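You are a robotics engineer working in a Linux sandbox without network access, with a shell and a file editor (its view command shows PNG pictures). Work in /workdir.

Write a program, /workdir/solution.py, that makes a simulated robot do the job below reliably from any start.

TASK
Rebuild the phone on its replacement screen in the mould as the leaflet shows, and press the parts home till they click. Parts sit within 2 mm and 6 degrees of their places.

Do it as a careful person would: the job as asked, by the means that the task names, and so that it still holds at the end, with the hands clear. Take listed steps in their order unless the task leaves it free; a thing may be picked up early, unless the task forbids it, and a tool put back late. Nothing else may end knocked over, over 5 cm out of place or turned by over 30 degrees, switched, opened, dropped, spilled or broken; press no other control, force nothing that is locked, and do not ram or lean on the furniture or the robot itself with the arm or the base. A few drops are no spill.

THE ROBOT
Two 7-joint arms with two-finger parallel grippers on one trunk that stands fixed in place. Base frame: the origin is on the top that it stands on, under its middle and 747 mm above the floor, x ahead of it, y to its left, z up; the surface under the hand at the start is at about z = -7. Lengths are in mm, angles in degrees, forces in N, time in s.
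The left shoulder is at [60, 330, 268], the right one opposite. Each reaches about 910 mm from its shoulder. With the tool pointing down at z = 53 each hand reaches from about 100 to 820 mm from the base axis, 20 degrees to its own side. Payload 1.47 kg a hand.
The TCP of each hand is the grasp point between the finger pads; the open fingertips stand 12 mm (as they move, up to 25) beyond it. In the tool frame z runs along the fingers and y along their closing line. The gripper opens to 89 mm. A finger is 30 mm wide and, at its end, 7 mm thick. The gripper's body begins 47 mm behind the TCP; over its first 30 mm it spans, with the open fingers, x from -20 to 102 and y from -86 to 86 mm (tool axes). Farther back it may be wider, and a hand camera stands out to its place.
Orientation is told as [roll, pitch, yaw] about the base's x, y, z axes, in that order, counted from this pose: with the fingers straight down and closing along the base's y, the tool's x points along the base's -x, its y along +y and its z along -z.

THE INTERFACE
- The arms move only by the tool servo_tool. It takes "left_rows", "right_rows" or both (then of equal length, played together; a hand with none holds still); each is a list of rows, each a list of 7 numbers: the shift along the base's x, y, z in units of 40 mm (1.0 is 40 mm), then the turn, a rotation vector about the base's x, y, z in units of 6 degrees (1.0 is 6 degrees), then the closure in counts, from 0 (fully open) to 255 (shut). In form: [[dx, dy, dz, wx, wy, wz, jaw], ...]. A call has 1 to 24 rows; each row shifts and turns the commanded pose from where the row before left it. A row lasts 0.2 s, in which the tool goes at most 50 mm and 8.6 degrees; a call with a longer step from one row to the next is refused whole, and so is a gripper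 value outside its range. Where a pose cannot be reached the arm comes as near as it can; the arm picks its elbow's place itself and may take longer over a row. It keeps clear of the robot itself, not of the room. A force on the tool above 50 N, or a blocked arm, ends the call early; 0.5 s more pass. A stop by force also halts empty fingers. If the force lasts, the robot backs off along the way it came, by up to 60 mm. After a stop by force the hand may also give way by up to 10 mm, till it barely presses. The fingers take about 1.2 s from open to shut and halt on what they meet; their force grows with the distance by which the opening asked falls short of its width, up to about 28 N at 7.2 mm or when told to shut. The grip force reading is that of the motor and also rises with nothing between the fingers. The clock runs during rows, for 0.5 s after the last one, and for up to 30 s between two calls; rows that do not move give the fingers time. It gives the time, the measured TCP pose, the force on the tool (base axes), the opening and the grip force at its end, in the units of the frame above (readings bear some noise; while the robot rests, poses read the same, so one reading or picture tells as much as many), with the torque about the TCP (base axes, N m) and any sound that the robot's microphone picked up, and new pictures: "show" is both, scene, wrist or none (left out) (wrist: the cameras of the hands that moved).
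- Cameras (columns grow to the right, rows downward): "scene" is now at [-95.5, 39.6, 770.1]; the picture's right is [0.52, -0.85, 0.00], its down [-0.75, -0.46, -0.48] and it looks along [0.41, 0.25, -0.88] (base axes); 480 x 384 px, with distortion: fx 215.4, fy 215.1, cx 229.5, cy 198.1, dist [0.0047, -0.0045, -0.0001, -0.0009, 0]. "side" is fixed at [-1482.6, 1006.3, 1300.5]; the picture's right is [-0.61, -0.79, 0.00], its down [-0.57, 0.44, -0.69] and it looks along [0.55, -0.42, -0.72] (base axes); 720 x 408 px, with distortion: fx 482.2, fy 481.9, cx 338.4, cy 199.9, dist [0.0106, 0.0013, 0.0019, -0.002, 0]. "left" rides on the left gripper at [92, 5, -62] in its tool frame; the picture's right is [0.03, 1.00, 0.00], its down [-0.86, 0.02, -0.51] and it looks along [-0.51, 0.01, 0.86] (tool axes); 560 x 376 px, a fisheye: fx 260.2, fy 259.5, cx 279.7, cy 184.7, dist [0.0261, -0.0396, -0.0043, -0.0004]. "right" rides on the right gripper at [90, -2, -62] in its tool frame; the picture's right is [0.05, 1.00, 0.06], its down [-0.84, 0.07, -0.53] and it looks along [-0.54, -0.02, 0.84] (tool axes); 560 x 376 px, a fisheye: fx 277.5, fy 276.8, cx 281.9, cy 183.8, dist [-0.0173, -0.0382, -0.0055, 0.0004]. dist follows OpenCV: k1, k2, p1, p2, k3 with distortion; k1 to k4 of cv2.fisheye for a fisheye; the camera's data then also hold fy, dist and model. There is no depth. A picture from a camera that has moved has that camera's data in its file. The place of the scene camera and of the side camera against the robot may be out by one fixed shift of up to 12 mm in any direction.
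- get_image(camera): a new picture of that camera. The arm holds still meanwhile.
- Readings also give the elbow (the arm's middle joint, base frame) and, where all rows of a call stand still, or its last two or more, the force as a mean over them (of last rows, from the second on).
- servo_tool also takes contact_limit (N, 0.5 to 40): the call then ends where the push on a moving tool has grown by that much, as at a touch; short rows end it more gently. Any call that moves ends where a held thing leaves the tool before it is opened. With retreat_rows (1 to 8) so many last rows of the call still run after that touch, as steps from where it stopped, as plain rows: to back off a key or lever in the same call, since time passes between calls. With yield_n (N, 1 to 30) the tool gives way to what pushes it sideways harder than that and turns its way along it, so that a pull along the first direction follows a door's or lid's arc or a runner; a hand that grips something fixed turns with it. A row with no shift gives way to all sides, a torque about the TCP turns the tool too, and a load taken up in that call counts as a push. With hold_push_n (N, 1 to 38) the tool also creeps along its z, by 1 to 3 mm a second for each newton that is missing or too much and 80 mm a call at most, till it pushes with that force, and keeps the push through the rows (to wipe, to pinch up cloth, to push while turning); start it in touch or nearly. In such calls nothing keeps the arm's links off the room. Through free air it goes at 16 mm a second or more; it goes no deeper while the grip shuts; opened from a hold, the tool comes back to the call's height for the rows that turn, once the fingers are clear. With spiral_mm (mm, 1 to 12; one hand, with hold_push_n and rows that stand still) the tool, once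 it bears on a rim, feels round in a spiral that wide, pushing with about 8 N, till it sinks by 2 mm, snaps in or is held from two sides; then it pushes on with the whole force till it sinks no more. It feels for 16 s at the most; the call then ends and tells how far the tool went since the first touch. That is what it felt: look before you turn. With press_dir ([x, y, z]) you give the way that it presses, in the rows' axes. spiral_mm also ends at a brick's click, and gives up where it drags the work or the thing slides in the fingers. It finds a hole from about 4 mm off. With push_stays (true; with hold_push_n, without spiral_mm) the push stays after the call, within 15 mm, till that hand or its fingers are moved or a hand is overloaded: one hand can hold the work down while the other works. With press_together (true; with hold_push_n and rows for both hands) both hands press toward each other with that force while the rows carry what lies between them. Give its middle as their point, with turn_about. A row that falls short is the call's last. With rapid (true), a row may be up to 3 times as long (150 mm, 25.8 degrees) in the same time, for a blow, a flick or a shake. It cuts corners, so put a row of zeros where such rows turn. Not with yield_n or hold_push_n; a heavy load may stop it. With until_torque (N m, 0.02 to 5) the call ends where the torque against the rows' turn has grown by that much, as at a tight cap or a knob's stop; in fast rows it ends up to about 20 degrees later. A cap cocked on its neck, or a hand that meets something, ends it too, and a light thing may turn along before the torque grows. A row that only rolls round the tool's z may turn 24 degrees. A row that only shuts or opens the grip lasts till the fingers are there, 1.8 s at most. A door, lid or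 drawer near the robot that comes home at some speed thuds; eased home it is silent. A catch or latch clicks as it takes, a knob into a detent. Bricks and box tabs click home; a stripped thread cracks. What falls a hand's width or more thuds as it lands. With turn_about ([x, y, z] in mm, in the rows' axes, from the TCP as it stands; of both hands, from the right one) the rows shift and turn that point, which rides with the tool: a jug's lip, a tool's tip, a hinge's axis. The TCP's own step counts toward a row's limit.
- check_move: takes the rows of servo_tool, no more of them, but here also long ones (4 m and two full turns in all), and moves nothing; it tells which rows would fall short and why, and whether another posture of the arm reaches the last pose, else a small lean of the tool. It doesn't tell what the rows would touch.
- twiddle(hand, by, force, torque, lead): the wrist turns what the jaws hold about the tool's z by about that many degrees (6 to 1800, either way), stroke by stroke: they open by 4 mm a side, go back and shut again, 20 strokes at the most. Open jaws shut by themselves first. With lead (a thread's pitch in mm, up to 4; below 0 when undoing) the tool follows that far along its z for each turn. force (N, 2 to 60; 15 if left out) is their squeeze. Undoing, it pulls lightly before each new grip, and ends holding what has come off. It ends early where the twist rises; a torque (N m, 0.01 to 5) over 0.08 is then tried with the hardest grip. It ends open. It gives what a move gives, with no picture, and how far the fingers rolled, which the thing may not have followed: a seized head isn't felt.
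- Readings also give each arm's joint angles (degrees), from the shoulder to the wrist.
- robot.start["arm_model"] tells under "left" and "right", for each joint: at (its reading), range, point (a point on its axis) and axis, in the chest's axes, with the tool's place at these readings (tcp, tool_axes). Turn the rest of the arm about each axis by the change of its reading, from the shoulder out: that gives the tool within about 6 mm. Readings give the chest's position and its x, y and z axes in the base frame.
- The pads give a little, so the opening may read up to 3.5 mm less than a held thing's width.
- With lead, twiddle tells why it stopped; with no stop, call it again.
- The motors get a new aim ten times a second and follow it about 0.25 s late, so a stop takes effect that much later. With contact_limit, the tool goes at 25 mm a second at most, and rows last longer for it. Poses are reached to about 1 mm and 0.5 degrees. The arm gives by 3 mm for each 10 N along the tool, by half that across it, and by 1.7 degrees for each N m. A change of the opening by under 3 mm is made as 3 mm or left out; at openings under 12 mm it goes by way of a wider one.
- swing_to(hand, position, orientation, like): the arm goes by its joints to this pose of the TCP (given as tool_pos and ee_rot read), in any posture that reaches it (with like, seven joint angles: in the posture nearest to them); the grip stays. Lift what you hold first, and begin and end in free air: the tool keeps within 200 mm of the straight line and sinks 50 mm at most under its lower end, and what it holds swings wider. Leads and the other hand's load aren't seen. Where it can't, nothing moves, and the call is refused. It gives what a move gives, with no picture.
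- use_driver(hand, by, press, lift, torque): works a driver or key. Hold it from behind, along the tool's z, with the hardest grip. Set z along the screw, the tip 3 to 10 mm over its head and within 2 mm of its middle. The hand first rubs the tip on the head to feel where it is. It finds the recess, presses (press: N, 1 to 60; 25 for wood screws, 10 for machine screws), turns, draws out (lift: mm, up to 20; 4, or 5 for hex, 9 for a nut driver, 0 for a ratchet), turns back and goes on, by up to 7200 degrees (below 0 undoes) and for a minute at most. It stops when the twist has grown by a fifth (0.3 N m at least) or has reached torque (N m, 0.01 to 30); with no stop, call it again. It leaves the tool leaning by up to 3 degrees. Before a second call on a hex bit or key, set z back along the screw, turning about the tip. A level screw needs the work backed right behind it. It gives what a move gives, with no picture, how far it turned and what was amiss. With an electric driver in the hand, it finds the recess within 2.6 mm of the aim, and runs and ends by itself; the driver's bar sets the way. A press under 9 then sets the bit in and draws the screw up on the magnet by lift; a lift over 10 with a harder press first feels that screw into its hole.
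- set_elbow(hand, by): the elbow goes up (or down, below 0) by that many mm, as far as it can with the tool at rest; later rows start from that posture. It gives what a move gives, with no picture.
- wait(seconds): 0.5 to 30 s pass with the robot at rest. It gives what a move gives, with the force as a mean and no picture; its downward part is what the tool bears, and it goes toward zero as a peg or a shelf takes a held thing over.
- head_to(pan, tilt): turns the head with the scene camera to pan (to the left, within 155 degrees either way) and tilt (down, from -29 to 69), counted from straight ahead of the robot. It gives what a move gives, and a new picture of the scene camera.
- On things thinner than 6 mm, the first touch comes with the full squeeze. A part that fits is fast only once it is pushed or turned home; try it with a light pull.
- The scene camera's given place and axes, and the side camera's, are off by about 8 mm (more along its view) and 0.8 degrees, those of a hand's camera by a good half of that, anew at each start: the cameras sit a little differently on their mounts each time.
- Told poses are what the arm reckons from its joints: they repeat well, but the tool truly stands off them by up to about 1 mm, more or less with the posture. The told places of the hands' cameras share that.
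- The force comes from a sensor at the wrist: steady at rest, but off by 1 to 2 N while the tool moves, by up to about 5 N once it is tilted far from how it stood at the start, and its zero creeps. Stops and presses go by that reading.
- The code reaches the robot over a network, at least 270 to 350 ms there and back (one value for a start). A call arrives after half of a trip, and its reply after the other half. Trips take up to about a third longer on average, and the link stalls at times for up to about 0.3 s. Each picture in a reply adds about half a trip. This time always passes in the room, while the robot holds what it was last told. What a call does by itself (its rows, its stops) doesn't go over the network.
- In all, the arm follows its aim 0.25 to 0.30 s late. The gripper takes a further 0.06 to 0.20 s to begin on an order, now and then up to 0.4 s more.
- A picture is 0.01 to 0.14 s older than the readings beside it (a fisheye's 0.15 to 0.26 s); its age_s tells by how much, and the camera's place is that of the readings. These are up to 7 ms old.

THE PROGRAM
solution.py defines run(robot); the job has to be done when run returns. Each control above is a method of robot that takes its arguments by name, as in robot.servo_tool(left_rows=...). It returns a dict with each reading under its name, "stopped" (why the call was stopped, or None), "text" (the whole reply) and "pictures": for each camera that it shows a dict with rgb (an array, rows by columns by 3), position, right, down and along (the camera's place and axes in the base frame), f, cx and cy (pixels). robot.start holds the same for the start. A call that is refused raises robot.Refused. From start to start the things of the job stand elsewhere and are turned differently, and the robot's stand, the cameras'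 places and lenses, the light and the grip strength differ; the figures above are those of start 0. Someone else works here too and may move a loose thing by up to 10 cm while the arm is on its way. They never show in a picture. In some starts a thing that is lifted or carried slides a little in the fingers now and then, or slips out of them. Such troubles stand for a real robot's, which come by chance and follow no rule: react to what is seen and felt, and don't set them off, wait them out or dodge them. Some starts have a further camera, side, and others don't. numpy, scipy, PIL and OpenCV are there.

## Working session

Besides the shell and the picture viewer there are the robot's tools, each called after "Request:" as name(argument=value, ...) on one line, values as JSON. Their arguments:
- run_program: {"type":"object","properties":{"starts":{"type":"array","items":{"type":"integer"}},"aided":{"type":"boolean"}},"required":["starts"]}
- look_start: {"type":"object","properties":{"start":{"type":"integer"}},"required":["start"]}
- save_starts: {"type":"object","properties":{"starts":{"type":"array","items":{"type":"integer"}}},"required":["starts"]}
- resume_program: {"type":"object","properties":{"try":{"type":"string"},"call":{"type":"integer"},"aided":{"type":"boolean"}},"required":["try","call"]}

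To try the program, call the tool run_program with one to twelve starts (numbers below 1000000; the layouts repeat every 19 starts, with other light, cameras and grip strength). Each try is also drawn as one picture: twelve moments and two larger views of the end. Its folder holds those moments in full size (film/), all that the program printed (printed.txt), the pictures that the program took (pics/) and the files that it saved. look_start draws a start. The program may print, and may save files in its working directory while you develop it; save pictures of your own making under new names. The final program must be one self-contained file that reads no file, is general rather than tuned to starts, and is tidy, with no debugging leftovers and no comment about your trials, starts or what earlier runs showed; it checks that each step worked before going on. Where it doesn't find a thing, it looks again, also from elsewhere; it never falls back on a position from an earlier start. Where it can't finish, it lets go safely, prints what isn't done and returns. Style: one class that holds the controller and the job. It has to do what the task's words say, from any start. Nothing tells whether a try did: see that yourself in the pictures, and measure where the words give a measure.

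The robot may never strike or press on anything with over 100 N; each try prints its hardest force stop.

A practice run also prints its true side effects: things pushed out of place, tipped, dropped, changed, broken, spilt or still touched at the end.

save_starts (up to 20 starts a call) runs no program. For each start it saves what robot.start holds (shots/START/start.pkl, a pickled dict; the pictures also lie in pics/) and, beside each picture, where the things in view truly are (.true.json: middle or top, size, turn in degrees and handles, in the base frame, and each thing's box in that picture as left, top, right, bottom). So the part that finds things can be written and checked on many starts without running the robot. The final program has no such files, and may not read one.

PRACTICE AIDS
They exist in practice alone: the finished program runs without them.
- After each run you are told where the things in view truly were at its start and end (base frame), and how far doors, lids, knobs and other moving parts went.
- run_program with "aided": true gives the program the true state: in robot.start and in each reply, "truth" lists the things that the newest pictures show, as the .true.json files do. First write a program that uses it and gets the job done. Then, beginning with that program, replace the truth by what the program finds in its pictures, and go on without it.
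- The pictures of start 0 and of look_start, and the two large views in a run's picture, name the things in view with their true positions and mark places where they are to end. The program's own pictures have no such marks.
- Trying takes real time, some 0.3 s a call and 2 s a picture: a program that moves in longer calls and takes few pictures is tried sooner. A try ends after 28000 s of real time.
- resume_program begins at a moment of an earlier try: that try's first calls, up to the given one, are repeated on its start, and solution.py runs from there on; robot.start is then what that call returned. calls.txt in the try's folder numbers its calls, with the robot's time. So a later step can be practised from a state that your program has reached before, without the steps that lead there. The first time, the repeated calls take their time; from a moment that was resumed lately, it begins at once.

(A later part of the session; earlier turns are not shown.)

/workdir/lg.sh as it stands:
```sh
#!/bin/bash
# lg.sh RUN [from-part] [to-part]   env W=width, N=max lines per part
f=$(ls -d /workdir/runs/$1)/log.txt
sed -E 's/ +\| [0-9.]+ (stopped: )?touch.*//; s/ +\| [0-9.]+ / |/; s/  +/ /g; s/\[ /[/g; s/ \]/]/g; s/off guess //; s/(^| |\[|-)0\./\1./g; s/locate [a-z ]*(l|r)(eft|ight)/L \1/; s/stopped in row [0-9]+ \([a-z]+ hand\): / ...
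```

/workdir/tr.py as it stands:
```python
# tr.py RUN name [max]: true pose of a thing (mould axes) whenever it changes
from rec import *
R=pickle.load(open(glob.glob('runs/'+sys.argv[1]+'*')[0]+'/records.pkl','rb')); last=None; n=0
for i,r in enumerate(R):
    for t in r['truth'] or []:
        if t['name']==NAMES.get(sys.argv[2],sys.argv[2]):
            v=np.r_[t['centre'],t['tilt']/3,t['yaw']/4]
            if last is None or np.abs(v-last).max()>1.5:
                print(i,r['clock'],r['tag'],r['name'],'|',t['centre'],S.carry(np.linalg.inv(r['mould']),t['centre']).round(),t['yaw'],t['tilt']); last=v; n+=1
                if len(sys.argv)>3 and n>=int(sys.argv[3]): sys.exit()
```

```bash
cd /workdir && sed -n 209,545p src/p6_job.py
```

```text
    def open_ground(self, hand, name):
        """A pose near a hemmed-in part to which it can be slid, with more room for the fingers."""
        place, corners = levelled(self.places[name]), self.model(name).corners * self.scale
        floor = raised(place, self.floor_under(name) + 2 - place[2, 3])
        body, room = (carry(floor, lattice(corners.min(0) - margin, corners.max(0) + margin, (15, 15, 1)) * (1, 1, 0))
                      for margin in (0, 14))
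        options = []
        for bearing in range(0, 360, 30):
            key = (name, "slide", bearing // 60)
            effort = self.resting_poses(hand, name, self.places[name], bearing)[0].cost / 3 + 2 * self.tried.count(key)
            for distance in (10, 17, 25):
                step = turn([0, 0, bearing]) @ (distance, 0, 0)
                goal = place[:3, 3] + step
                blocked = [np.mean(self.clutter(hand, name, points) > 0)
                           for points in (body + step / 2, body + step, room + step)]
                cost = (effort + np.dot(blocked, (30, 30, 10)) + apart(goal, self.wrist_room(hand, goal)) / 10
                        + (distance + apart(goal, self.seat(hand, name)[:3, 3])) / 50)
                options.append((cost, key, pose_at(step) @ place))
        _, key, goal = min(options, key=lambda option: option[0])
        self.tried.append(key)
        return goal

    # ---- Handling a part ----

    def offset(self, hand, name):
        """How a part lies against its seat: a shift and a rotation vector in the seat's axes."""
        step = np.linalg.inv(self.seat(hand, name)) @ self.places[name]
        yaw = yaw_of(step)
        return between(np.eye(4), step @ pose_at((0, 0, 0), wrap(yaw, self.model(name).symmetry) - yaw))

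    def at_seat(self, hand, name):
        """Tells whether a part lies so near its seat that it can be slid home."""
        offset, slack = self.offset(hand, name), 4 if name in POCKETED else 7
        return (not self.roll[name] and np.hypot(*offset[:2]) < slack
                and max(abs(offset[5]), np.hypot(*offset[3:5])) < 25)

    def lying(self, hand, name):
        """The pose of a part; at its seat, that one of its like poses which is nearest to the seat's."""
        return moved(self.seat(hand, name), self.offset(hand, name)) if self.at_seat(hand, name) else self.places[name]

    def close_on(self, hand, width):
        """Closes the fingers gently on a part; at full speed they would ride up over a thin edge."""
        for gap in (width + 1.3, width - 2.0) if width > 15 else (0,):
            self.jaws(hand, gap)

    def pick(self, hand, name, way):
        """Takes a part up, and gives the tool's pose in the part's axes."""
        place, fallen = way.take @ np.linalg.inv(way.grip), self.fallen(hand, name)
        opening = max(way.width + 8, 15.0)
        self.tried += way.keys
        self.jaws(hand, opening)
        above = self.over(hand, way.take, opening, HOVER if place[2, 3] < self.mould[hand][2, 3] else CARRY + 9)
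        shot = self.look(hand, above)
        match = self.fit([shot], self.model(name), place, (0.5, 0.5, 0.01, 0.01, 0.01, 0.5), (2, 1),
                         self.backdrop(hand, place))
        print("  last look", round(match.likeness, 2), round(match.visible, 2), between(place, match.pose).round(2)[[0, 1, 5]], end=" ")  # DEV
        self.record("pre", name, [shot], guess=place, pose=match.pose, likeness=match.likeness)  # DEV
        if match.likeness < 0.3 or np.abs(between(place, match.pose)).max() > 2.5:
            raise RuntimeError(f"the {name} is no longer seen where it was")
        deeper = 0.8 * self.overhangs(hand, name, way.take, way.width)
        rest, bottom = self.force(hand), raised(way.take, -1.5 * fallen - deeper)
        beneath, beside = (self.neighbours(hand, name, points).max()
                           for points in (self.pad_edges(bottom, way.width), self.fingertips(bottom, opening)))
        if fallen and beneath > beside + 1.5:
            bottom = raised(bottom, beneath - 0.5)
        touched = self.feel(hand, raised(way.take, 7), 3.0) or self.feel(hand, bottom)
        if not touched and self.tool(hand)[2, 3] > bottom[2, 3] + 0.45:
            touched = self.feel(hand, raised(bottom, -0.5))
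        if touched and self.tool(hand)[2, 3] - way.take[2, 3] > max(6, self.model(name).corners[:, 2].max()):
            raise RuntimeError(f"something is in the way of the {name}")
        if touched and self.lies_thin(hand, name):
            self.play(hand, [self.pushed(hand, self.tool(hand), 1.0)] * 2)
        self.close_on(hand, way.width)
        if not touched and self.opening(hand) > way.width + 1.2:
            print("regrip", self.opening(hand), end=" ")  # DEV
            self.jaws(hand, opening)
            self.play(hand, [raised(self.aim[hand], max(GRIPS[name][0][4], 1.2) + deeper)] * 3)
            self.close_on(hand, way.width)
        slip, self.carried[name] = between(way.take, self.tool(hand)), True
        print("grip", touched, slip.round(2)[:3], round(way.width, 1), self.opening(hand), self.force(hand), end=" ")  # DEV
        lifted, snagged = raised(self.tool(hand), 6), rest[2] - 1.8
        if self.play(hand, self.line(self.aim[hand], lifted, 3.0) + [lifted] * 2) and self.force(hand)[2] > snagged:
            self.jaws(hand, 0)
        print("lifted", self.opening(hand), (self.force(hand) - rest).round(1))  # DEV
        if self.jaw[hand] < 255 or self.force(hand)[2] < snagged or abs(self.opening(hand) - way.width) > 2.5:
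            self.let_go(hand)
            raise RuntimeError(f"the fingers missed the {name}")
        return moved(way.grip, slip * (1, 0, 1, 0, 1, 0))

    def bring(self, hand, name, grip, width):
        """Carries a part low over the work till it hangs over its seat, and takes a picture of it there."""
        put, held = self.release_pose(hand, name, grip, width)[0], np.linalg.inv(grip)
        load = carry(held, self.model(name).corners * self.scale)
        start, end, hover = (self.over(hand, pose, width, height, load)
                             for pose, height in ((self.aim[hand], CARRY), (put, CARRY), (put, HOVER)))
        poses = self.line(self.aim[hand], start, 6.0) + [start]
        poses += self.crossing(hand, start, end, self.wrist_now(hand), 25.0) + [end] + self.line(end, hover, 4.0)
        arrived = self.play(hand, poses + [hover] * 4, show="wrist")
        reached = np.argmin([apart(pose[:3, 3], self.tool(hand)[:3, 3]) for pose in poses])
        self.trails[name] = [(pose @ held)[:3, 3] for pose in poses[reached::-1]]
        self.tried, self.attempts, self.misses[name], self.last_seen[name] = [], 0, [], len(self.album)
        if not arrived or self.opening(hand) < width - 4:
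            del self.places[name]
            raise RuntimeError(f"the {name} did not get to the mould")
        self.places[name] = self.tool(hand) @ held
        self.trim(hand)
        return self.shot(hand)

    def lay_in(self, hand, name, shot, width):
        """Measures a held part and its seat in one picture, lowers the part and lets go of it."""
        guess = self.places[name]
        self.measure_phone(hand, [self.without(shot, name, guess)])
        shot.dimmest = 0.3
        along = np.abs(guess[:3, :3].T @ shot.tool[:3, :3])
        match = self.settle_fit([shot], name, guess, (*(along @ (2.0, 0.3, 0.3)), 0.7), self.backdrop(hand, guess),
                                tilt=(along @ (1.0, 6.0, 0.0))[:2])
        # One picture cannot tell a small part's slight slide in the fingers from its height in them.
        slid = np.abs(between(guess, match.pose)[:3]).max() > (2.3 if name in POCKETED else 0.9)
        part = match.pose if match.likeness > (0.4 if slid else 1 if name in POCKETED else LIKE) else guess
        print("  held", round(match.likeness, 2), round(match.visible, 2), between(guess, match.pose).round(2), "phone", between(np.eye(4), self.phone).round(2)[[0, 1, 5]], end=" ")  # DEV
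        self.record("held", name, [shot], guess=guess, pose=match.pose, likeness=match.likeness)  # DEV
        grip = np.linalg.inv(part) @ shot.tool
        fall = self.release_pose(hand, name, grip, width)[1]  # DEV
        goal = raised(self.release_pose(hand, name, grip, width)[0], 0.5)
        aim = goal.copy()
        for _ in range(5):
            above = raised(aim, max(3.0, self.aim[hand][2, 3] - aim[2, 3]))
            touched = self.feel(hand, above, 3.0) or self.feel(hand, aim, 1.5)
            error = self.tool(hand)[:2, 3] - goal[:2, 3]
            if touched or np.linalg.norm(error) < 0.3:
                break
            aim[:2, 3] -= error / 2
        print("put", _, touched, (self.tool(hand) - goal)[:3, 3].round(2), "fall", round(fall, 1))  # DEV
        self.let_go(hand)
        self.places[name] = raised(self.seat(hand, name), TRAY - POST if self.roll[name] else 1.0)

    def let_go(self, hand):
        """Opens the fingers just enough to free what they hold, and lifts them clear."""
        self.jaws(hand, max(self.opening(hand) + 7, 14.0))
        self.lift_clear(hand)

    def lift_clear(self, hand):
        above = self.over(hand, self.aim[hand], self.opening(hand), CARRY + 9)
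        if above[2, 3] > self.aim[hand][2, 3] and not self.play(hand, self.line(self.aim[hand], above, 6.0)):
            self.back_off(hand)

    def pushed(self, hand, pose, depth):
        """A pose aimed into the work, and a little toward the shoulder, as a loaded arm creeps outward."""
        inward = unit(self.shoulder(hand) - pose[:2, 3])
        return pose_at(np.r_[0.3 * inward, -1] * depth) @ pose

    def choose_rest(self, hand, name, ways, step=(0, 0)):
        """The best way to rest the fingers on a part that the arm says it can go, with a step aside and up again."""
        for way in ways:
            above, aside = self.over(hand, way.pose, 0, CARRY + 9), pose_at((*step, 0))
            if way.cost < np.inf and self.can_go(hand, [above, way.pose, aside @ way.pose, aside @ above]):
                print("  rest", way.key[2:], round(way.cost, 1), end=" ")  # DEV
                self.tried.append(way.key)
                return way
            self.tried += [way.key] * 3
        raise RuntimeError(f"the {hand} hand cannot reach the {name}")

    def touch(self, hand, name, pose):
        """Sets the shut fingers on a part, and gives the force that they read in free air."""
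        self.jaws(hand, 0)
        self.travel(hand, self.over(hand, pose, 0, CARRY + 2))
        rest = self.force(hand)
        if not (self.feel(hand, raised(pose, 6), 3.0) or self.feel(hand, raised(pose, -6))):
            raise RuntimeError(f"the fingers do not feel the {name}")
        self.spot = pose  # DEV
        print(" touch", round(tilt_of(pose)), round(self.tool(hand)[2, 3] - pose[2, 3], 2), end=" ")  # DEV
        if self.tool(hand)[2, 3] - pose[2, 3] > 5 + tilt_of(self.places[name]) / 4:
            raise RuntimeError(f"something is in the way of the {name}")
        return rest

    def slide(self, hand, name, goal, beyond=0.0):
        """Slides a part to a pose, with the fingers resting on it and going on by some way beyond."""
        place = self.lying(hand, name)
        ahead = unit(goal[:2, 3] - place[:2, 3])
        ways = self.resting_poses(hand, name, place, np.degrees(np.arctan2(*ahead[::-1])))
        way = self.choose_rest(hand, name, ways, goal[:2, 3] - place[:2, 3])
        self.touch(hand, name, way.pose)
        self.tried.remove(way.key)
        start = self.pushed(hand, self.tool(hand), 0 if way.wedge else SLIDE_DEPTH)
        if way.wedge:
            motion, beyond = pose_at((*goal[:2, 3] - place[:2, 3], 0)), max(beyond, 1.5)
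        else:
            motion = levelled(goal) @ np.linalg.inv(levelled(place))
        end = pose_at((*beyond * ahead, -motion[2, 3])) @ motion @ start
        self.play(hand, [start] * 2)
        self.play(hand, self.line(start, end, 1.5) + [end] * 2, contact_limit=8.0)
        print("slid", between(start, end).round(1)[[0, 1, 5]], between(start, self.tool(hand)).round(1)[[0, 1, 2, 5]], self.force(hand))  # DEV
        self.lift_clear(hand)
        self.places[name] = goal.copy()

    def press(self, hand, name, limit):
        """Presses a part straight down, harder step by step, till it clicks or the force is at a limit."""
        way = self.choose_rest(hand, name, self.resting_poses(hand, name, self.seat(hand, name)))
        rest, touch = self.touch(hand, name, way.pose), self.tool(hand)
        self.tried.remove(way.key)
        for _ in range(16):
            push = self.force(hand) - rest
            if self.clicked or push[2] > limit:
                break
            step = float(np.clip((limit + 2 - push[2]) / 2.6, 1.0, 2.0))
            if not self.play(hand, [pose_at((*0.15 * push[:2], 0)) @ self.pushed(hand, self.aim[hand], step)] * 2):
                break
        print("pressed", (self.force(hand) - rest).round(), (self.tool(hand) - self.spot)[:3, 3].round(2), self.clicked)  # DEV
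        self.play(hand, self.line(self.aim[hand], raised(touch, 2), 3.0))
        self.lift_clear(hand)

    def recover(self, hand):
        """Sets down whatever a hand still holds, and lifts the hand clear."""
        if self.jaw[hand] == 255 and self.opening(hand) > 3:
            if self.force(hand)[2] < 4:
                ground = self.over(hand, self.aim[hand], self.opening(hand), MAT)
                self.play(hand, self.line(self.aim[hand], ground, 2.0), contact_limit=2.0)
            self.let_go(hand)
        self.lift_clear(hand)

    # ---- The job ----

    def hand_for(self, name):
        """The hand that is best placed for the next thing to do with a part."""
        def cost(hand):
            if self.at_seat(self.working, name):
                effort = self.resting_poses(hand, name, self.seat(hand, name))[0].cost
            else:
                effort = min((way.cost for way in self.ways(hand, name)), default=np.inf)
            return effort + 1.5 * (hand != self.working), self.polar(hand, self.places[name][:3, 3])[0]
        return min(HANDS, key=cost)

    def fetch(self, hand, name, sure):
        """Lays a part in its seat or, where the fingers cannot get round it, slides it into the open first."""
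        self.clicked, self.attempts = False, self.attempts + 1
        if self.attempts % 5 == 0 and (self.roll[name] or not sure):
            self.misses[name].append(self.places.pop(name)[:3, 3])
            return "looked"
        way = self.choose_way(hand, name)
        hemmed_in = not way or way.risk > 10 or self.attempts % 4 == 0
        if hemmed_in and self.fallen(hand, name) and not self.at_seat(hand, name):
            self.slide(hand, name, self.open_ground(hand, name))
            self.tried = [key for key in self.tried if key[1] == "slide"]
            return "slid"
        if not way:
            raise RuntimeError(f"the {hand} hand cannot take the {name} to its seat")
        grip = self.pick(hand, name, way)
        self.lay_in(hand, name, self.bring(hand, name, grip, way.width), way.width)
        return "laid in"

    def advance(self, name, steps):
        """Looks at a part and does the next thing that it needs after some steps. Gives the name of that step."""
        if name not in self.places:
            self.look_round(name)
        self.close_shots = []
        hand = self.hand_for(name)
        if steps == ["none"]:
            self.overview(*self.on_table(self.places[name][:3, 3])[:2] * 0.55, hand)
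        credit = self.locate(hand, name)
        if not credit:
            return "looked"
        if not self.at_seat(hand, name):
            return self.fetch(hand, name, credit > SURE)
        offset = self.offset(hand, name)
        print("  offset", offset.round(2), "phone", between(np.eye(4), self.phone).round(2)[[0, 1, 5]])  # DEV
        shift = np.hypot(*offset[:2]) + abs(np.radians(offset[5])) * np.abs(self.model(name).corners).max() / 2
        flat = offset[2] < (1.0 if name in UNCLIPPED else 2.3) and np.hypot(*offset[3:5]) < 5
        presses = steps[-2:].count("pressed") * (steps[-1] == "pressed")
        if self.clicked or (presses and name in UNCLIPPED and flat and shift < 1.3):
            return "home"
        if set(steps[-7:]) <= {"nudged", "pressed", "failed"} and not flat and name not in POCKETED:
            return self.fetch(hand, name, True)
        if shift > (1.1, 0.6, 0.0)[presses] or abs(offset[5]) > 5:
            beyond = 0.3 + 1.5 * (name in POCKETED and not flat) + 0.7 * steps[-3:].count("nudged")
            self.slide(hand, name, raised(self.seat(hand, name), 1.0), beyond)
            return "nudged"
        self.press(hand, name, LIGHT_PRESS if name in UNCLIPPED else FULL_PRESS)
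        return "pressed"

    def install(self, name, last_step="none"):
        """Works on one part till it is heard to click, or seen to lie flat, in its place."""
        steps, self.clicked, self.tried, self.attempts = [last_step], False, [], 0
        print("==", name, self.reading["clock"])  # DEV
        while steps[-1] != "home":
            if len(steps) > 20:
                raise RuntimeError(f"the {name} would not go home")
            try:
                steps.append(self.advance(name, steps))
            except SETBACKS as setback:
                print(f"Trying again: {setback}.")
                self.recover(self.working)
                steps.append("failed")
        self.seated.append(name)
        del self.places[name]

    def check_loose_parts(self):
        """Sees that the small parts without a clip still lie in their pockets."""
        for name in sorted(set(UNCLIPPED) & set(POCKETED)):
            self.seated.remove(name)
            self.places[name] = self.seat(self.working, name)
            self.install(name, "pressed")

    def build(self):
        try:
            for hand in HANDS:
                self.park(hand)
            self.find_mould()
            for hand in sorted(HANDS, key=lambda hand: abs(self.polar(hand, self.mould[hand][:3, 3])[0] - 450)):
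                self.calibrate(hand)
                if np.allclose(self.mount[OTHER[hand]], np.eye(4)):
                    self.mould[OTHER[hand]], self.scales[OTHER[hand]] = self.mould[hand].copy(), self.scale
            self.survey()
            for name in ORDER[:-1]:
                self.install(name)
            self.check_loose_parts()
            self.install(ORDER[-1])
        except (*SETBACKS, LookupError, self.robot.Refused) as setback:
            print(f"Stopped: {setback}. Not done: {', '.join(name for name in ORDER if name not in self.seated)}.")
            if self.mould:
                self.recover(self.working)
        self.park(self.working)
        print("END", self.reading["clock"], len(self.seated))  # DEV


def run(robot):
    np.set_printoptions(suppress=True, linewidth=200, legacy="1.25")  # DEV
    import builtins; log = open("log.txt", "w", buffering=1)  # DEV
    def tee(*a, **k): builtins.print(*a, **k, file=log); str(a[0]).startswith(("Trying", "Stopped", "!!!", "END")) and builtins.print(*a)  # DEV
    globals()["print"] = tee  # DEV
    PhoneBuilder(robot).build()
```

Request:
run_program(starts=[1034,1020,1036,1029,1030,1031,1033,1018], aided=true)

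```text
start 1034: the program ran to its end; ended at 1833 s after 539 calls; force stops 1, the hardest at 50 N; side effects: none; picture: runs/053_start1034/film.png
truly, at the start (base frame, mm): replacement screen middle [223.0, 601.0, 16.0], turned -1.0 degrees; small earpiece middle [144.0, 4.0, 16.0], turned 74.0 degrees; coin motor middle [144.0, -55.0, 16.0], turned 76.0 degrees; middle frame middle [220.0, 517.0, 17.0], turned -23.0 degrees; green main board middle [236.0, 28.0, 15.0], turned -103.0 degrees; square camera middle [239.0, -63.0, 17.0], turned -77.0 degrees; blue socket board middle [143.0, 126.0, 15.0], turned -74.0 degrees; black loudspeaker middle [144.0, 62.0, 16.0], turned 81.0 degrees; flat battery middle [241.0, 113.0, 16.0], turned 114.0 degrees; steel shield middle [239.0, -16.0, 15.0], turned 100.0 degrees; blue rear cover middle [231.0, 686.0, 14.0], turned 179.0 degrees; leaflet middle [464.0, 172.0, 142.0], turned -100.0 degrees; component rest middle [190.0, 37.0, 7.0], turned -89.0 degrees; shell rest middle [227.0, 603.0, 7.0], turned -93.0 degrees
truly, at the end (base frame, mm): replacement screen middle [197.0, 283.0, 21.0], turned -92.0 degrees; middle frame middle [197.0, 283.0, 24.0], turned -92.0 degrees; green main board middle [196.0, 244.0, 25.0], turned -92.0 degrees; square camera middle [211.0, 234.0, 28.0], turned -90.0 degrees; blue socket board middle [143.0, 126.0, 15.0], turned -74.0 degrees; black loudspeaker middle [144.0, 62.0, 16.0], turned 81.0 degrees; flat battery middle [241.0, 113.0, 16.0], turned 114.0 degrees; steel shield middle [239.0, -16.0, 15.0], turned 100.0 degrees; blue rear cover middle [231.0, 686.0, 14.0], turned 179.0 degrees
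Trying again: the fingers missed the camera.
Trying again: the camera is no longer seen where it was.
Trying again: the fingers missed the camera.
Trying again: the fingers missed the camera.
Trying again: the fingers missed the camera.
Trying again: the fingers do not feel the camera.
Trying again: the fingers missed the camera.
Trying again: the fingers missed the camera.
Stopped: the camera would not go home. Not done: camera, earpiece, socket board, motor, loudspeaker, battery, shield, cover.
END 1832.3 3

start 1020: the program ran to its end; ended at 2183 s after 780 calls; force stops 0; side effects: none; picture: runs/053_start1020/film.png
truly, at the start (base frame, mm): replacement screen middle [257.0, 383.0, 6.0], turned -7.0 degrees; small earpiece middle [219.0, -52.0, 8.0], turned -85.0 degrees; coin motor middle [224.0, -108.0, 8.0], turned -71.0 degrees; middle frame middle [234.0, 484.0, 7.0], turned 17.0 degrees; green main board middle [298.0, -17.0, 8.0], turned -85.0 degrees; square camera middle [305.0, -113.0, 9.0], turned -63.0 degrees; blue socket board middle [210.0, 68.0, 8.0], turned -67.0 degrees; black loudspeaker middle [211.0, 10.0, 8.0], turned -74.0 degrees; flat battery middle [292.0, 70.0, 9.0], turned -90.0 degrees; steel shield middle [303.0, -67.0, 8.0], turned 86.0 degrees; blue rear cover middle [207.0, 578.0, 4.0], turned -164.0 degrees; leaflet middle [470.0, 100.0, 118.0], turned -86.0 degrees; component rest middle [257.0, -15.0, -1.0], turned -85.0 degrees; shell rest middle [234.0, 479.0, -2.0], turned -76.0 degrees
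truly, at the end (base frame, mm): replacement screen middle [186.0, 232.0, 14.0], turned -93.0 degrees; middle frame middle [186.0, 232.0, 17.0], turned -93.0 degrees; green main board middle [184.0, 191.0, 18.0], turned -92.0 degrees; blue socket board middle [194.0, 279.0, 18.0], turned -92.0 degrees; black loudspeaker middle [194.0, 279.0, 20.0], turned -89.0 degrees; flat battery middle [187.0, 239.0, 20.0], turned -92.0 degrees; steel shield middle [184.0, 197.0, 20.0], turned -92.0 degrees; blue rear cover middle [186.0, 232.0, 21.0], turned -92.0 degrees; leaflet middle [470.0, 100.0, 118.0], turned -86.0 degrees
END 2183.1 11

start 1036: the program ran to its end; ended at 1372 s after 496 calls; force stops 0; side effects: none; picture: runs/053_start1036/film.png
truly, at the start (base frame, mm): replacement screen middle [220.0, 240.0, 14.0], turned -22.0 degrees; small earpiece middle [192.0, -340.0, 15.0], turned -108.0 degrees; coin motor middle [255.0, -438.0, 15.0], turned 72.0 degrees; middle frame middle [211.0, 145.0, 15.0], turned -11.0 degrees; green main board middle [289.0, -331.0, 14.0], turned 94.0 degrees; square camera middle [173.0, -400.0, 16.0], turned -102.0 degrees; blue socket board middle [214.0, -276.0, 14.0], turned -104.0 degrees; black loudspeaker middle [232.0, -215.0, 14.0], turned 63.0 degrees; flat battery middle [314.0, -249.0, 15.0], turned 62.0 degrees; steel shield middle [270.0, -391.0, 14.0], turned 71.0 degrees; blue rear cover middle [226.0, 329.0, 12.0], turned 176.0 degrees; leaflet middle [506.0, -44.0, 139.0], turned -90.0 degrees; shell rest middle [221.0, 235.0, 5.0], turned -94.0 degrees; battery carton middle [587.0, 363.0, 93.0], turned -82.0 degrees; component rest middle [246.0, -321.0, 5.0], turned -108.0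 degrees
truly, at the end (base frame, mm): replacement screen middle [279.0, -51.0, 20.0], turned -90.0 degrees; middle frame middle [279.0, -51.0, 22.0], turned -90.0 degrees; green main board middle [280.0, -90.0, 23.0], turned -90.0 degrees; square camera middle [296.0, -100.0, 25.0], turned 4.0 degrees; blue socket board middle [285.0, -4.0, 23.0], turned -88.0 degrees; black loudspeaker middle [285.0, -4.0, 26.0], turned -90.0 degrees; flat battery middle [279.0, -44.0, 24.0], turned -89.0 degrees; steel shield middle [280.0, -84.0, 25.0], turned -89.0 degrees; blue rear cover middle [279.0, -51.0, 26.0], turned -89.0 degrees
END 1371.8 11

start 1029: the program ran to its end; ended at 1363 s after 493 calls; force stops 0; side effects: none; picture: runs/053_start1029/film.png
truly, at the start (base frame, mm): replacement screen middle [144.0, -64.0, 12.0], turned 135.0 degrees; small earpiece middle [428.0, 350.0, 13.0], turned -137.0 degrees; coin motor middle [439.0, 237.0, 13.0], turned 48.0 degrees; middle frame middle [81.0, -135.0, 13.0], turned 140.0 degrees; green main board middle [503.0, 304.0, 13.0], turned -148.0 degrees; square camera middle [388.0, 313.0, 14.0], turned 47.0 degrees; blue socket board middle [517.0, 433.0, 13.0], turned 41.0 degrees; black loudspeaker middle [471.0, 389.0, 13.0], turned 65.0 degrees; flat battery middle [571.0, 358.0, 14.0], turned 21.0 degrees; steel shield middle [470.0, 269.0, 13.0], turned -161.0 degrees; blue rear cover middle [213.0, 10.0, 10.0], turned 140.0 degrees; leaflet middle [582.0, 71.0, 122.0], turned -137.0 degrees; component rest middle [483.0, 340.0, 4.0], turned -137.0 degrees
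truly, at the end (base frame, mm): replacement screen middle [295.0, 175.0, 20.0], turned -130.0 degrees; small earpiece middle [260.0, 135.0, 24.0], turned -130.0 degrees; coin motor middle [310.0, 225.0, 24.0], turned 166.0 degrees; middle frame middle [295.0, 175.0, 23.0], turned -130.0 degrees; green main board middle [268.0, 144.0, 24.0], turned -130.0 degrees; square camera middle [274.0, 125.0, 25.0], turned 140.0 degrees; blue socket board middle [331.0, 208.0, 24.0], turned -131.0 degrees; black loudspeaker middle [331.0, 208.0, 27.0], turned -131.0 degrees; flat battery middle [299.0, 181.0, 25.0], turned -131.0 degrees; steel shield middle [272.0, 149.0, 26.0], turned -130.0 degrees; blue rear cover middle [295.0, 175.0, 27.0], turned -130.0 degrees
Trying again: the fingers missed the motor.
END 1362.5 11

start 1030: the program ran to its end; ended at 1677 s after 519 calls; force stops 0; side effects: none; picture: runs/053_start1030/film.png
truly, at the start (base frame, mm): replacement screen middle [232.0, 170.0, 10.0], turned -33.0 degrees; small earpiece middle [253.0, -349.0, 11.0], turned -68.0 degrees; coin motor middle [357.0, -380.0, 12.0], turned -81.0 degrees; middle frame middle [281.0, 247.0, 11.0], turned 148.0 degrees; green main board middle [321.0, -297.0, 11.0], turned -79.0 degrees; square camera middle [275.0, -398.0, 12.0], turned -78.0 degrees; blue socket board middle [226.0, -289.0, 11.0], turned -89.0 degrees; black loudspeaker middle [209.0, -240.0, 11.0], turned 90.0 degrees; flat battery middle [286.0, -211.0, 12.0], turned -72.0 degrees; steel shield middle [334.0, -332.0, 11.0], turned -68.0 degrees; blue rear cover middle [325.0, 328.0, 8.0], turned 157.0 degrees; leaflet middle [560.0, 37.0, 124.0], turned -87.0 degrees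; component rest middle [280.0, -303.0, 3.0], turned -68.0 degrees; shell rest middle [278.0, 246.0, 2.0], turned -121.0 degrees; battery carton middle [550.0, 370.0, 95.0], turned -87.0 degrees; battery carton middle [550.0, 380.0, 55.0], turned -93.0 degrees
truly, at the end (base frame, mm): replacement screen middle [251.0, -29.0, 18.0], turned -84.0 degrees; small earpiece middle [257.0, -81.0, 22.0], turned -82.0 degrees; middle frame middle [251.0, -29.0, 21.0], turned -84.0 degrees; green main board middle [256.0, -69.0, 22.0], turned -83.0 degrees; square camera middle [273.0, -78.0, 24.0], turned 93.0 degrees; blue socket board middle [252.0, 19.0, 22.0], turned -84.0 degrees; black loudspeaker middle [210.0, -239.0, 11.0], turned 90.0 degrees; flat battery middle [287.0, -210.0, 12.0], turned -72.0 degrees; steel shield middle [326.0, -306.0, 2.0], turned -68.0 degrees; blue rear cover middle [325.0, 328.0, 8.0], turned 157.0 degrees; battery carton middle [550.0, 370.0, 95.0], turned -87.0 degrees
Trying again: the fingers missed the motor.
Trying again: the fingers missed the motor.
Trying again: the fingers missed the motor.
Stopped: the motor would not go home. Not done: motor, loudspeaker, battery, shield, cover.
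END 1676.8 6

start 1031: the program ran to its end; ended at 4292 s after 1180 calls; force stops 0; side effects: none; picture: runs/053_start1031/film.png
truly, at the start (base frame, mm): replacement screen middle [309.0, 432.0, 8.0], turned -177.0 degrees; small earpiece middle [162.0, -43.0, 9.0], turned -116.0 degrees; coin motor middle [138.0, -102.0, 9.0], turned -97.0 degrees; middle frame middle [318.0, 529.0, 9.0], turned 6.0 degrees; green main board middle [261.0, -50.0, 8.0], turned -112.0 degrees; square camera middle [224.0, -151.0, 10.0], turned 70.0 degrees; blue socket board middle [214.0, 83.0, 8.0], turned 59.0 degrees; black loudspeaker middle [187.0, 23.0, 9.0], turned -116.0 degrees; flat battery middle [298.0, 45.0, 9.0], turned 58.0 degrees; steel shield middle [243.0, -102.0, 8.0], turned -84.0 degrees; blue rear cover middle [315.0, 612.0, 6.0], turned -178.0 degrees; leaflet middle [623.0, 277.0, 116.0], turned -93.0 degrees; component rest middle [220.0, -26.0, 0.0], turned -112.0 degrees
truly, at the end (base frame, mm): replacement screen middle [325.0, 266.0, 15.0], turned -94.0 degrees; small earpiece middle [322.0, 215.0, 19.0], turned -94.0 degrees; middle frame middle [325.0, 266.0, 18.0], turned -94.0 degrees; green main board middle [323.0, 226.0, 19.0], turned -92.0 degrees; square camera middle [338.0, 215.0, 20.0], turned 174.0 degrees; blue socket board middle [334.0, 312.0, 19.0], turned -94.0 degrees; black loudspeaker middle [191.0, 19.0, 9.0], turned -118.0 degrees; flat battery middle [298.0, 42.0, 9.0], turned 58.0 degrees; steel shield middle [240.0, -104.0, 8.0], turned -85.0 degrees; blue rear cover middle [315.0, 612.0, 6.0], turned -178.0 degrees
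Trying again: the fingers missed the earpiece.
Trying again: the fingers missed the socket board.
Stopped: the motor would not go home. Not done: motor, loudspeaker, battery, shield, cover.
END 4291.4 6

start 1033: the program ran to its end; ended at 1540 s after 549 calls; force stops 1, the hardest at 50 N; side effects: none; picture: runs/053_start1033/film.png
truly, at the start (base frame, mm): replacement screen middle [253.0, 370.0, 12.0], turned 125.0 degrees; small earpiece middle [184.0, -139.0, 12.0], turned 99.0 degrees; coin motor middle [175.0, -200.0, 12.0], turned 56.0 degrees; middle frame middle [311.0, 461.0, 13.0], turned 118.0 degrees; green main board middle [275.0, -127.0, 12.0], turned -110.0 degrees; square camera middle [262.0, -221.0, 13.0], turned -98.0 degrees; blue socket board middle [194.0, -79.0, 11.0], turned -102.0 degrees; black loudspeaker middle [201.0, -11.0, 12.0], turned 88.0 degrees; flat battery middle [293.0, -32.0, 13.0], turned -101.0 degrees; steel shield middle [271.0, -167.0, 11.0], turned 97.0 degrees; blue rear cover middle [365.0, 539.0, 10.0], turned -31.0 degrees; leaflet middle [563.0, 182.0, 132.0], turned -110.0 degrees; battery carton middle [666.0, 498.0, 95.0], turned -117.0 degrees; shell rest middle [312.0, 457.0, 3.0], turned -125.0 degrees; battery carton middle [670.0, 506.0, 55.0], turned -123.0 degrees; battery carton middle [666.0, 498.0, 15.0], turned -116.0 degrees
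truly, at the end (base frame, mm): replacement screen middle [305.0, 160.0, 17.0], turned -96.0 degrees; middle frame middle [305.0, 160.0, 20.0], turned -96.0 degrees; green main board middle [301.0, 120.0, 21.0], turned -96.0 degrees; blue socket board middle [316.0, 205.0, 21.0], turned -96.0 degrees; black loudspeaker middle [316.0, 205.0, 23.0], turned -96.0 degrees; flat battery middle [306.0, 166.0, 22.0], turned -96.0 degrees; steel shield middle [302.0, 127.0, 23.0], turned -96.0 degrees; blue rear cover middle [305.0, 160.0, 24.0], turned -96.0 degrees
Trying again: the fingers missed the screen.
Trying again: the fingers missed the screen.
Trying again: the battery did not get to the mould.
END 1540.1 11

start 1018: the program ran to its end; ended at 1543 s after 519 calls; force stops 0; side effects: none; picture: runs/053_start1018/film.png
truly, at the start (base frame, mm): replacement screen middle [253.0, 457.0, 9.0], turned 7.0 degrees; small earpiece middle [138.0, 30.0, 9.0], turned 52.0 degrees; middle frame middle [250.0, 540.0, 9.0], turned 2.0 degrees; green main board middle [225.0, 28.0, 8.0], turned -97.0 degrees; square camera middle [195.0, -68.0, 10.0], turned -106.0 degrees; blue socket board middle [161.0, 100.0, 8.0], turned 48.0 degrees; black loudspeaker middle [180.0, 157.0, 9.0], turned 94.0 degrees; flat battery middle [260.0, 117.0, 9.0], turned 65.0 degrees; steel shield middle [215.0, -17.0, 8.0], turned 59.0 degrees; blue rear cover middle [240.0, 636.0, 6.0], turned 8.0 degrees; leaflet middle [492.0, 313.0, 125.0], turned -85.0 degrees; shell rest middle [247.0, 542.0, 0.0], turned -84.0 degrees; component rest middle [190.0, 51.0, 0.0], turned -109.0 degrees
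truly, at the end (base frame, mm): replacement screen middle [231.0, 312.0, 16.0], turned -89.0 degrees; middle frame middle [231.0, 312.0, 19.0], turned -89.0 degrees; green main board middle [232.0, 271.0, 20.0], turned -89.0 degrees; blue socket board middle [236.0, 359.0, 20.0], turned -90.0 degrees; black loudspeaker middle [236.0, 359.0, 22.0], turned -88.0 degrees; flat battery middle [231.0, 319.0, 21.0], turned -89.0 degrees; steel shield middle [232.0, 278.0, 22.0], turned -88.0 degrees; blue rear cover middle [231.0, 312.0, 23.0], turned -89.0 degrees; leaflet middle [492.0, 313.0, 125.0], turned -85.0 degrees
Trying again: the shield did not get to the mould.
END 1542.5 11
```

```bash
cd /workdir; for s in 1030 1031; do echo "#### $s"; N=22 W=170 ./lg.sh 053_start$s motor loud; done; echo "### 1034"; N=50 W=170 ./lg.sh 053_start1034 camera ear
```

```text
#### 1030
== motor 856.6
 L r {0: .93} 2 [1.2 1.2 -.9 . -. -1.2] z -8.17
 way right (0,180,0,210,0,0,4.4,0) 2.2 risk .0 r 306 388
 ll .89 1.0 [.11 -.21 .] grip False [-.88 . -1.5] 9.9 9.5 [-.5 -.4 .1] lifted 9.5 [-1.1 1.4 -2.4]
TA: the fingers missed the motor.
 L r {0: .73,90: -.61,180: -.46} 6 [1.6 .5 .1 . -. -1.6] z -8.03
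 way right (0,180,0,15,0,0,4.4,0) 2.2 risk .0 r 301 388
 ll .89 1.0 [-.14 -.34 -.] grip False [-.01 -.45 -1.64] 9.9 9.5 [-1.9 -.1 .5] lifted 9.5 [-.4 .3 -2.5]
TA: the fingers missed the motor.
 L r 180 {0: .08,90: .41,180: .86} 16 [12.6 4.6 -9.7 . . 6.] z -17.7
 way right (0,180,0,150,0,0,.0,0) 12.5 risk 12.5 r 313 379
 rest ('right',2) 2.2 touch 18 2.02 slid [21.3 11.2 .] [2.7 1.3 2.5 -.] [-.6 .3 2.8]
 L r 180 {0: .05,90: .42,180: .9} 17 [-11.3 22.3 .8 . -. -2.4] z -16.87
 way right (0,180,9,150,0,0,.0,0) 10.2 risk 9.6 r 319 365
 rest ('right',4) -5.9 touch 25 .87 slid [-24. -.1 -.] [-5.7 .7 -1.9 -.] [.5 -.5 .8]
 L r 180 {0: .05,90: .38,180: .91} 17 [-9.5 17.3 .1 . -. 2.7] z -16.8
 sighting 0 1.02 [325. -342. 3.] 90
 L r 90 {0: -.41,90: .66,180: .54} 14 [.3 -.6 -1.7 . . 179.3] z -16.27
 way right (0,0,13,0,0,0,.2,35) 19.1 risk 12.5 r 277 359
 rest ('right',4) -3.7 touch 25 .36 slid [-24. .1 .] [-24.2 .4 -11.5 -.1] [1.1 .2 -.8]
 L r 180 {0: -.4,90: .58,180: .69} 13 [12.2 21.6 4.9 -. -. -22.7] z -11.35
 way right (0,180,0,210,0,0,.0,0) 12.5 risk 12.5 r 272 379
#### 1031
== motor 999.2
 L l {0: .02} 4 [-4.3 -12.1 -10. . -. -.4] z -16.39
 sighting 3 .97 [303. 66. -.] 0
 L l {0: .18} 4 [3.3 1.8 8.8 -. . .] z -5.78
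 sighting 7 .84 [303. 66. -.] 0
 L l {0: .18} 4 [3.5 1.3 9. -. . -.2] z -5.65
 sighting 9 .8 [290. 234. 20.] 0
 L l {0: .32} 6 [-1.3 -16.7 -9.2 -. -. 5.2] z -3.21
 sighting 18 .6 [302. 66. -1.] 0
 L r {0: .28} 4 [3.5 4.5 9.3 . . -.3] z -6.25
 sighting 18 .58 [304. 205. 20.] 0
 L l {0: .13} 6 [13.9 26.7 -1.6 -. -. 9.8] z 4.52
 sighting 18 .6 [336. 203. 20.] 0
 L l {0: .06} 6 [-11.4 12.2 -.5 . -. 9.4] z 5.31
 sighting 18 .55 [290. 235. 20.] 0
 L r {0: .29} 6 [27.7 -. -7.9 . . -1.8] z -3.26
 sighting 18 .51 [315. 230. 18.] 0
 L l {0: .23} 6 [.3 1.3 -.9 . -. .9] z 3.46
 sighting 18 .43 [302. 66. -1.] 0
 L r {0: .3} 4 [4.3 3.7 10.1 -. -. -1.2] z -5.55
 sighting 18 .45 [324. 285. -1.] 0
 L l {0: .32} 4 [1.3 13.3 15.9 -. -. -2.8] z .25
### 1034
== camera 597.3
 L r {0: .92} 2 [-.2 1.3 1.6 -. -. 11.] z -5.6
 way right (0,0,0,270,0,0,5.7,6) 3.6 risk .0 r 321 584
 ll .86 1.0 [-.1 -.11 .01] grip False [-.15 .06 -1.12] 10.1 10.3 [-1.1 . .5] lifted 10.3 [-.2 -.2 -.1]
 held .64 .79 [-.81 .04 -.03 . . -.02] put 2 False [.12 .25 -.62] fall 6.7
 L r {0: .87,90: .07,180: .25} 6 [-1.2 .5 1. . . 1.9] z 5.17
 offset [-.45 .46 1.98 . . 1.84]
 rest ('right',0) 1.2 touch 10 1.24 pressed [-. -1. 39.] [.59 .1 -1.26] False
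 L r {0: .89,90: -.2,180: .31} 6 [-.3 .5 .1 . . -.2] z 5.17
 offset [-.51 .74 1.98 . . 1.61]
 rest ('right',4) -.3 touch 25 -.16 slid [-2.2 . -.] [-1.9 -.5 -.3 .] [.4 . 1.2]
 L r {0: .83,90: -.1,180: .25} 6 [.4 -.6 1.4 . . -7.3] z 5.56
 offset [. -.07 2.37 . . -7.04]
 rest ('right',0) 1.1 touch 9 -1.48 slid [. 1.1 6.9] [-.4 -.7 1.2 6.9] [-2.3 -.8 3.7]
 L r {0: .83,90: -.21,180: .23} 6 [-.3 .8 .8 . -. -6.3] z 5.13
 offset [-.29 .62 1.94 . . -6.31]
 rest ('right',4) -.7 touch 25 -.11 slid [-2.2 -. .] [-1.7 .5 -.4 -.1] [.6 -.2 1.9]
 L r {0: .85,90: -.08,180: .24} 6 [-.1 -.1 1.4 . . -1.1] z 5.5
 offset [-.15 -.05 2.32 . . -1.]
 rest ('right',0) 1.2 touch 10 1.22 |the force on the tool passed its limit at 50 N
pressed [-. -1. 4.] [.24 -.09 .62] False
 L r {0: .86,90: -.17,180: .28} 6 [-.5 .6 -.3 . . -1.1] z 5.16
 offset [-.34 .46 1.97 . . -2.09]
 rest ('right',4) -.2 touch 25 -.84 slid [-2.1 . .] [-2.3 -.1 -.1 -.] [.6 .1 2.3]
 L r {0: .81,90: -.22,180: .22} 6 [.1 .1 1.1 . . -7.] z 5.17
 offset [-.06 .22 1.98 . . -6.99]
 rest ('right',4) -1.0 touch 25 -.34 slid [-1.7 -. -.] [-1.5 -1.1 -.4 .] [.9 .1 1.8]
 |right hand out of reach,approached as far as the arm can: row 9 (row 9: the arm would meet the other arm; short by 4.0 mm and .0 degrees)
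 |right hand out of reach,approached as far as the arm can: row 2 (row 2: the arm would meet the other arm; short by 6.0 mm and 4.0 degrees)
 L r {0: .56,90: .14,180: .44} 6 [-.1 .3 .1 . -. 1.] z 4.35
 sighting 9 .8 [252. 625. 6.] 180
 L l 180 {0: .0,90: .39,180: .62} 14 [11. .7 4.4 -. . -3.2] z -10.19
 way left (1,0,-13,180,0,0,.1,2) 1.2 risk .0 r 370 203
 ll .65 1.0 [.01 .02 -.] grip False [-.07 -.48 -1.81] 10.2 .0 [-.2 -1.2 1.3] lifted .0 [.2 -.4 -.2]
TA: the fingers missed the camera.
 L l 180 {0: .05,90: .28,180: .65} 14 [20.6 -13.3 5.5 . -. .7] z -4.7
 way left (1,0,0,270,0,0,.2,4) .8 risk .0 r 359 197
 ll .05 1.0 [-. -.02 -.] TA: the camera is no longer seen where it was.
 L l 180 {0: .03,90: .29,180: .64} 14 [-1.3 -5.2 -3.8 . -. 89.6] z -8.48
 way left (0,180,0,0,0,0,.2,4) 1.2 risk .0 r 354 197
 ll .33 1.0 [.03 .3 .01] grip True [-.41 .29 4.07] 10.2 .0 [-.1 -.8 1.2] lifted .0 [. . .2]
TA: the fingers missed the camera.
 L l 180 {0: .06,90: .13,180: .63} 14 [-. -. .4 -. . .1] z -8.04
 way left (0,180,0,90,0,0,.2,4) 1.4 risk .0 r 354 197
 rest ('left',4) -1.0 touch 25 -1.36 slid [-10.4 -. -.] [-9.4 -. -4.8 -.] [-.1 -.9 1.1]
 L l 180 {0: .19,90: .1,180: .64} 14 [4.3 5.4 -.7 . -. -2.4] z -8.72
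 sighting 9 .8 [253. 625. 6.] 180
 L l 180 {0: .01,90: .37,180: .62} 14 [-.4 1.2 4.9 -5.5 .6 -2.] z -9.53
 way left (1,0,0,180,3,0,.3,4) 1.2 risk .0 r 362 201
 ll .59 1.0 [-. -.27 -.] grip True [.06 .03 4.8] 10.2 .0 [.4 -1.1 .9] lifted .0 [-.1 -.2 -.2]
```

```bash
cd /workdir && N=12 W=190 ./lg.sh 053_start1031 camera motor; python3 tr.py 053_start1031 motor | head -20; echo; for s in 1034 1020 1036 1029 1030 1031 1033 1018; do echo "## $s"; for p in "camera ear" "earpiece sock" "motor loud"; do set -- $p; N=5 W=190 ./lg.sh 053_start$s $1 $2 | grep -m1 " grip " | sed "s/^.*grip/$1/"; done; done
```

```text
== camera 553.8
 L r {0: .93} 2 [2.8 1. .6 -. . 22.7] z -7.36
 way right (0,0,0,90,0,0,4.5,0) 2.2 risk .0 r 243 613
 ll .87 1.0 [-.03 .03 .01] grip False [. -.02 -1.22] 10.4 10.9 [-.6 .4 -.2] lifted 10.9 [-.1 .3 -.2]
 held .62 .73 [-.14 .07 -.02 . . -.03] put 0 False [.14 -.13 -.15] fall 5.7
 L r {0: .88,90: .08,180: .31} 6 [-.3 1.9 1. . . -.5] z 5.31
 offset [-.05 2.04 2.03 -. . -.54]
 rest ('right',4) -1.0 touch 25 .76 slid [-3.2 -. .] [-3.4 -.3 -2.1 -.] [.3 -.4 .2]
 L r {0: .9,90: .24,180: .31} 6 [.2 -1.1 .8 . -. -6.5] z 5.22
 offset [.05 -.43 1.94 -. . -6.2]
 rest ('right',4) -1.0 touch 25 .75 slid [-1.8 -. -.] [-1.2 .3 -. -.] [-1. .8 1.]
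 L r {0: .89,90: .23,180: .33} 6 [.1 .5 .7 . -. -3.9] z 4.98
== earpiece 711.9
 L r {0: .96} 2 [1.5 .6 -.3 . -. 8.4] z -7.1
 way right (0,0,0,0,0,0,4.5,0) 2.2 risk .0 r 305 604
 ll .94 1.0 [-.35 -.16 .02] grip False [.09 -.13 -1.94] 6.9 6.7 [-.1 .6 .] lifted 6.7 [. 1.1 -4.1]
TA: the fingers missed the earpiece.
 L r {0: .76,90: -.83,180: -.42} 6 [-.3 -.4 .1 . -. .7] z -7.02
 way right (0,0,0,180,0,0,4.5,0) 3.7 risk .0 r 306 604
 ll .96 1.0 [-.15 -.07 -.02] grip False [.5 .01 -.23] 6.9 6.7 [-.2 .6 .7] lifted 6.7 [. -.3 .1]
 held .66 .38 [-.09 .03 -. 2.74 -.05 .] put 3 True [.77 .81 -.14] fall 4.8
 L r {0: .94,90: .04,180: .06} 6 [.3 .2 -.8 -. . -.6] z 3.5
 offset [.21 -. .23 -.01 -. -.6]
 rest ('right',0) .0 touch 0 .29 pressed [-. -. 8.] [-.07 -.26 .09] False
== socket board 838.9
 L l {0: .91} 2 [-2.4 -6.9 -1. . -. -4.8] z -7.2
 way left (0,0,0,0,0,0,5.9,0) 12.8 risk 9.9 r 298 274
 ll .87 1.0 [.1 -.12 -.16] grip True [-.19 -.67 2.82] 34.5 33.3 [-1.2 -.1 4.5] lifted .0 [.1 -.1 -.2]
TA: the fingers missed the socket board.
 L l {0: .7,180: -.07} 4 [.1 .5 .2 . . -.2] z -6.98
 way left (1,180,0,0,-6,0,6.3,6) 13.1 risk 6.5 r 295 277
 ll .92 1.0 [-.06 .28 .03] grip True [-.06 .18 1.58] 17.0 17.1 [1. 2. 2.6] lifted 17.1 [-.1 -.2 -.2]
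 held .69 .85 [-.07 -.85 .08 -. . .19] put 0 False [-.13 -.09 .05] fall 4.6
 L l {0: .89,180: -.07} 4 [.1 -.4 -.1 . -. -.4] z 4.33
 offset [-.09 .45 1.07 -.01 . -.6]
 rest ('left',2) .0 touch 0 1.61 |heard: snap
0 58.3 cal mould | [138.0, -102.0, 9.0] [ 378. -164.   -5.] -97.0 0
31 762.4 locate earpiece | [135.0, -113.0, 0.0] [ 389. -170.  -15.] 86.0 180

## 1034
camera False [-.15 .06 -1.12] 10.1 10.3 [-1.1 . .5] lifted 10.3 [-.2 -.2 -.1]
## 1020
camera False [.22 .24 .1] 10.7 10.8 [.3 -.2 .4] lifted 10.8 [.1 -.2 -.1]
earpiece False [.11 -.19 -.7] 7.1 6.8 [.2 -.1 .4] lifted 6.8 [. -.3 -.2]
motor False [-.25 .24 -.82] 9.9 9.9 [.1 -.5 .1] lifted 9.9 [.4 .1 .]
## 1036
camera False [-.7 -.21 -1.03] 10.4 10.9 [.9 2.2 .2] lifted 10.9 [.2 .1 -.2]
earpiece False [-.5 -.36 -.72] 6.9 6.7 [. .5 -.1] lifted 6.7 [-.2 -.2 .]
motor False [-.13 -.13 -.47] 9.6 9.3 [-1.4 .4 .6] lifted 9.3 [. .3 -.1]
## 1029
camera False [-.11 .46 -.88] 10.8 10.9 [-1. -1.3 .6] lifted 10.9 [.3 -.1 -.1]
earpiece False [-.04 -.17 -.77] 7.2 6.8 [.1 .4 .2] lifted 6.8 [-.2 .6 -.2]
motor False [-.46 .05 -2.23] 10.0 9.5 [-.5 1.3 .1] lifted 9.5 [1.1 .6 -2.6]
## 1030
camera False [-.48 .52 -1.58] 10.7 10.8 [-2.4 .1 .2] lifted 10.8 [. . .1]
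earpiece False [-.15 -.44 -1.59] 7.1 6.8 [.1 .1 -.2] lifted 6.8 [.3 .2 .2]
motor False [-.88 . -1.5] 9.9 9.5 [-.5 -.4 .1] lifted 9.5 [-1.1 1.4 -2.4]
## 1031
camera False [. -.02 -1.22] 10.4 10.9 [-.6 .4 -.2] lifted 10.9 [-.1 .3 -.2]
earpiece False [.09 -.13 -1.94] 6.9 6.7 [-.1 .6 .] lifted 6.7 [. 1.1 -4.1]
## 1033
camera False [.08 .07 -1.61] 10.3 10.4 [-.4 -.4 -.6] lifted 10.4 [-.2 -.5 -.3]
earpiece False [-.49 -.42 1.03] 6.9 6.7 [-1.2 -1.3 3.2] lifted 6.7 [.4 -.1 .1]
motor False [-.45 -.06 -1.05] 9.5 9.5 [-2.6 .6 .1] lifted 9.5 [-.2 -.3 -.3]
## 1018
camera False [.39 1.82 -.65] 10.6 10.9 [-1.3 -3.3 2.2] lifted 10.9 [. .1 -.2]
earpiece False [.33 .66 .48] 7.1 6.7 [-.5 .3 1.8] lifted 6.7 [. .2 .]
motor False [.25 -.07 -1.27] 9.8 9.6 [-.3 . .3] lifted 9.6 [-.2 -.1 -.2]
```

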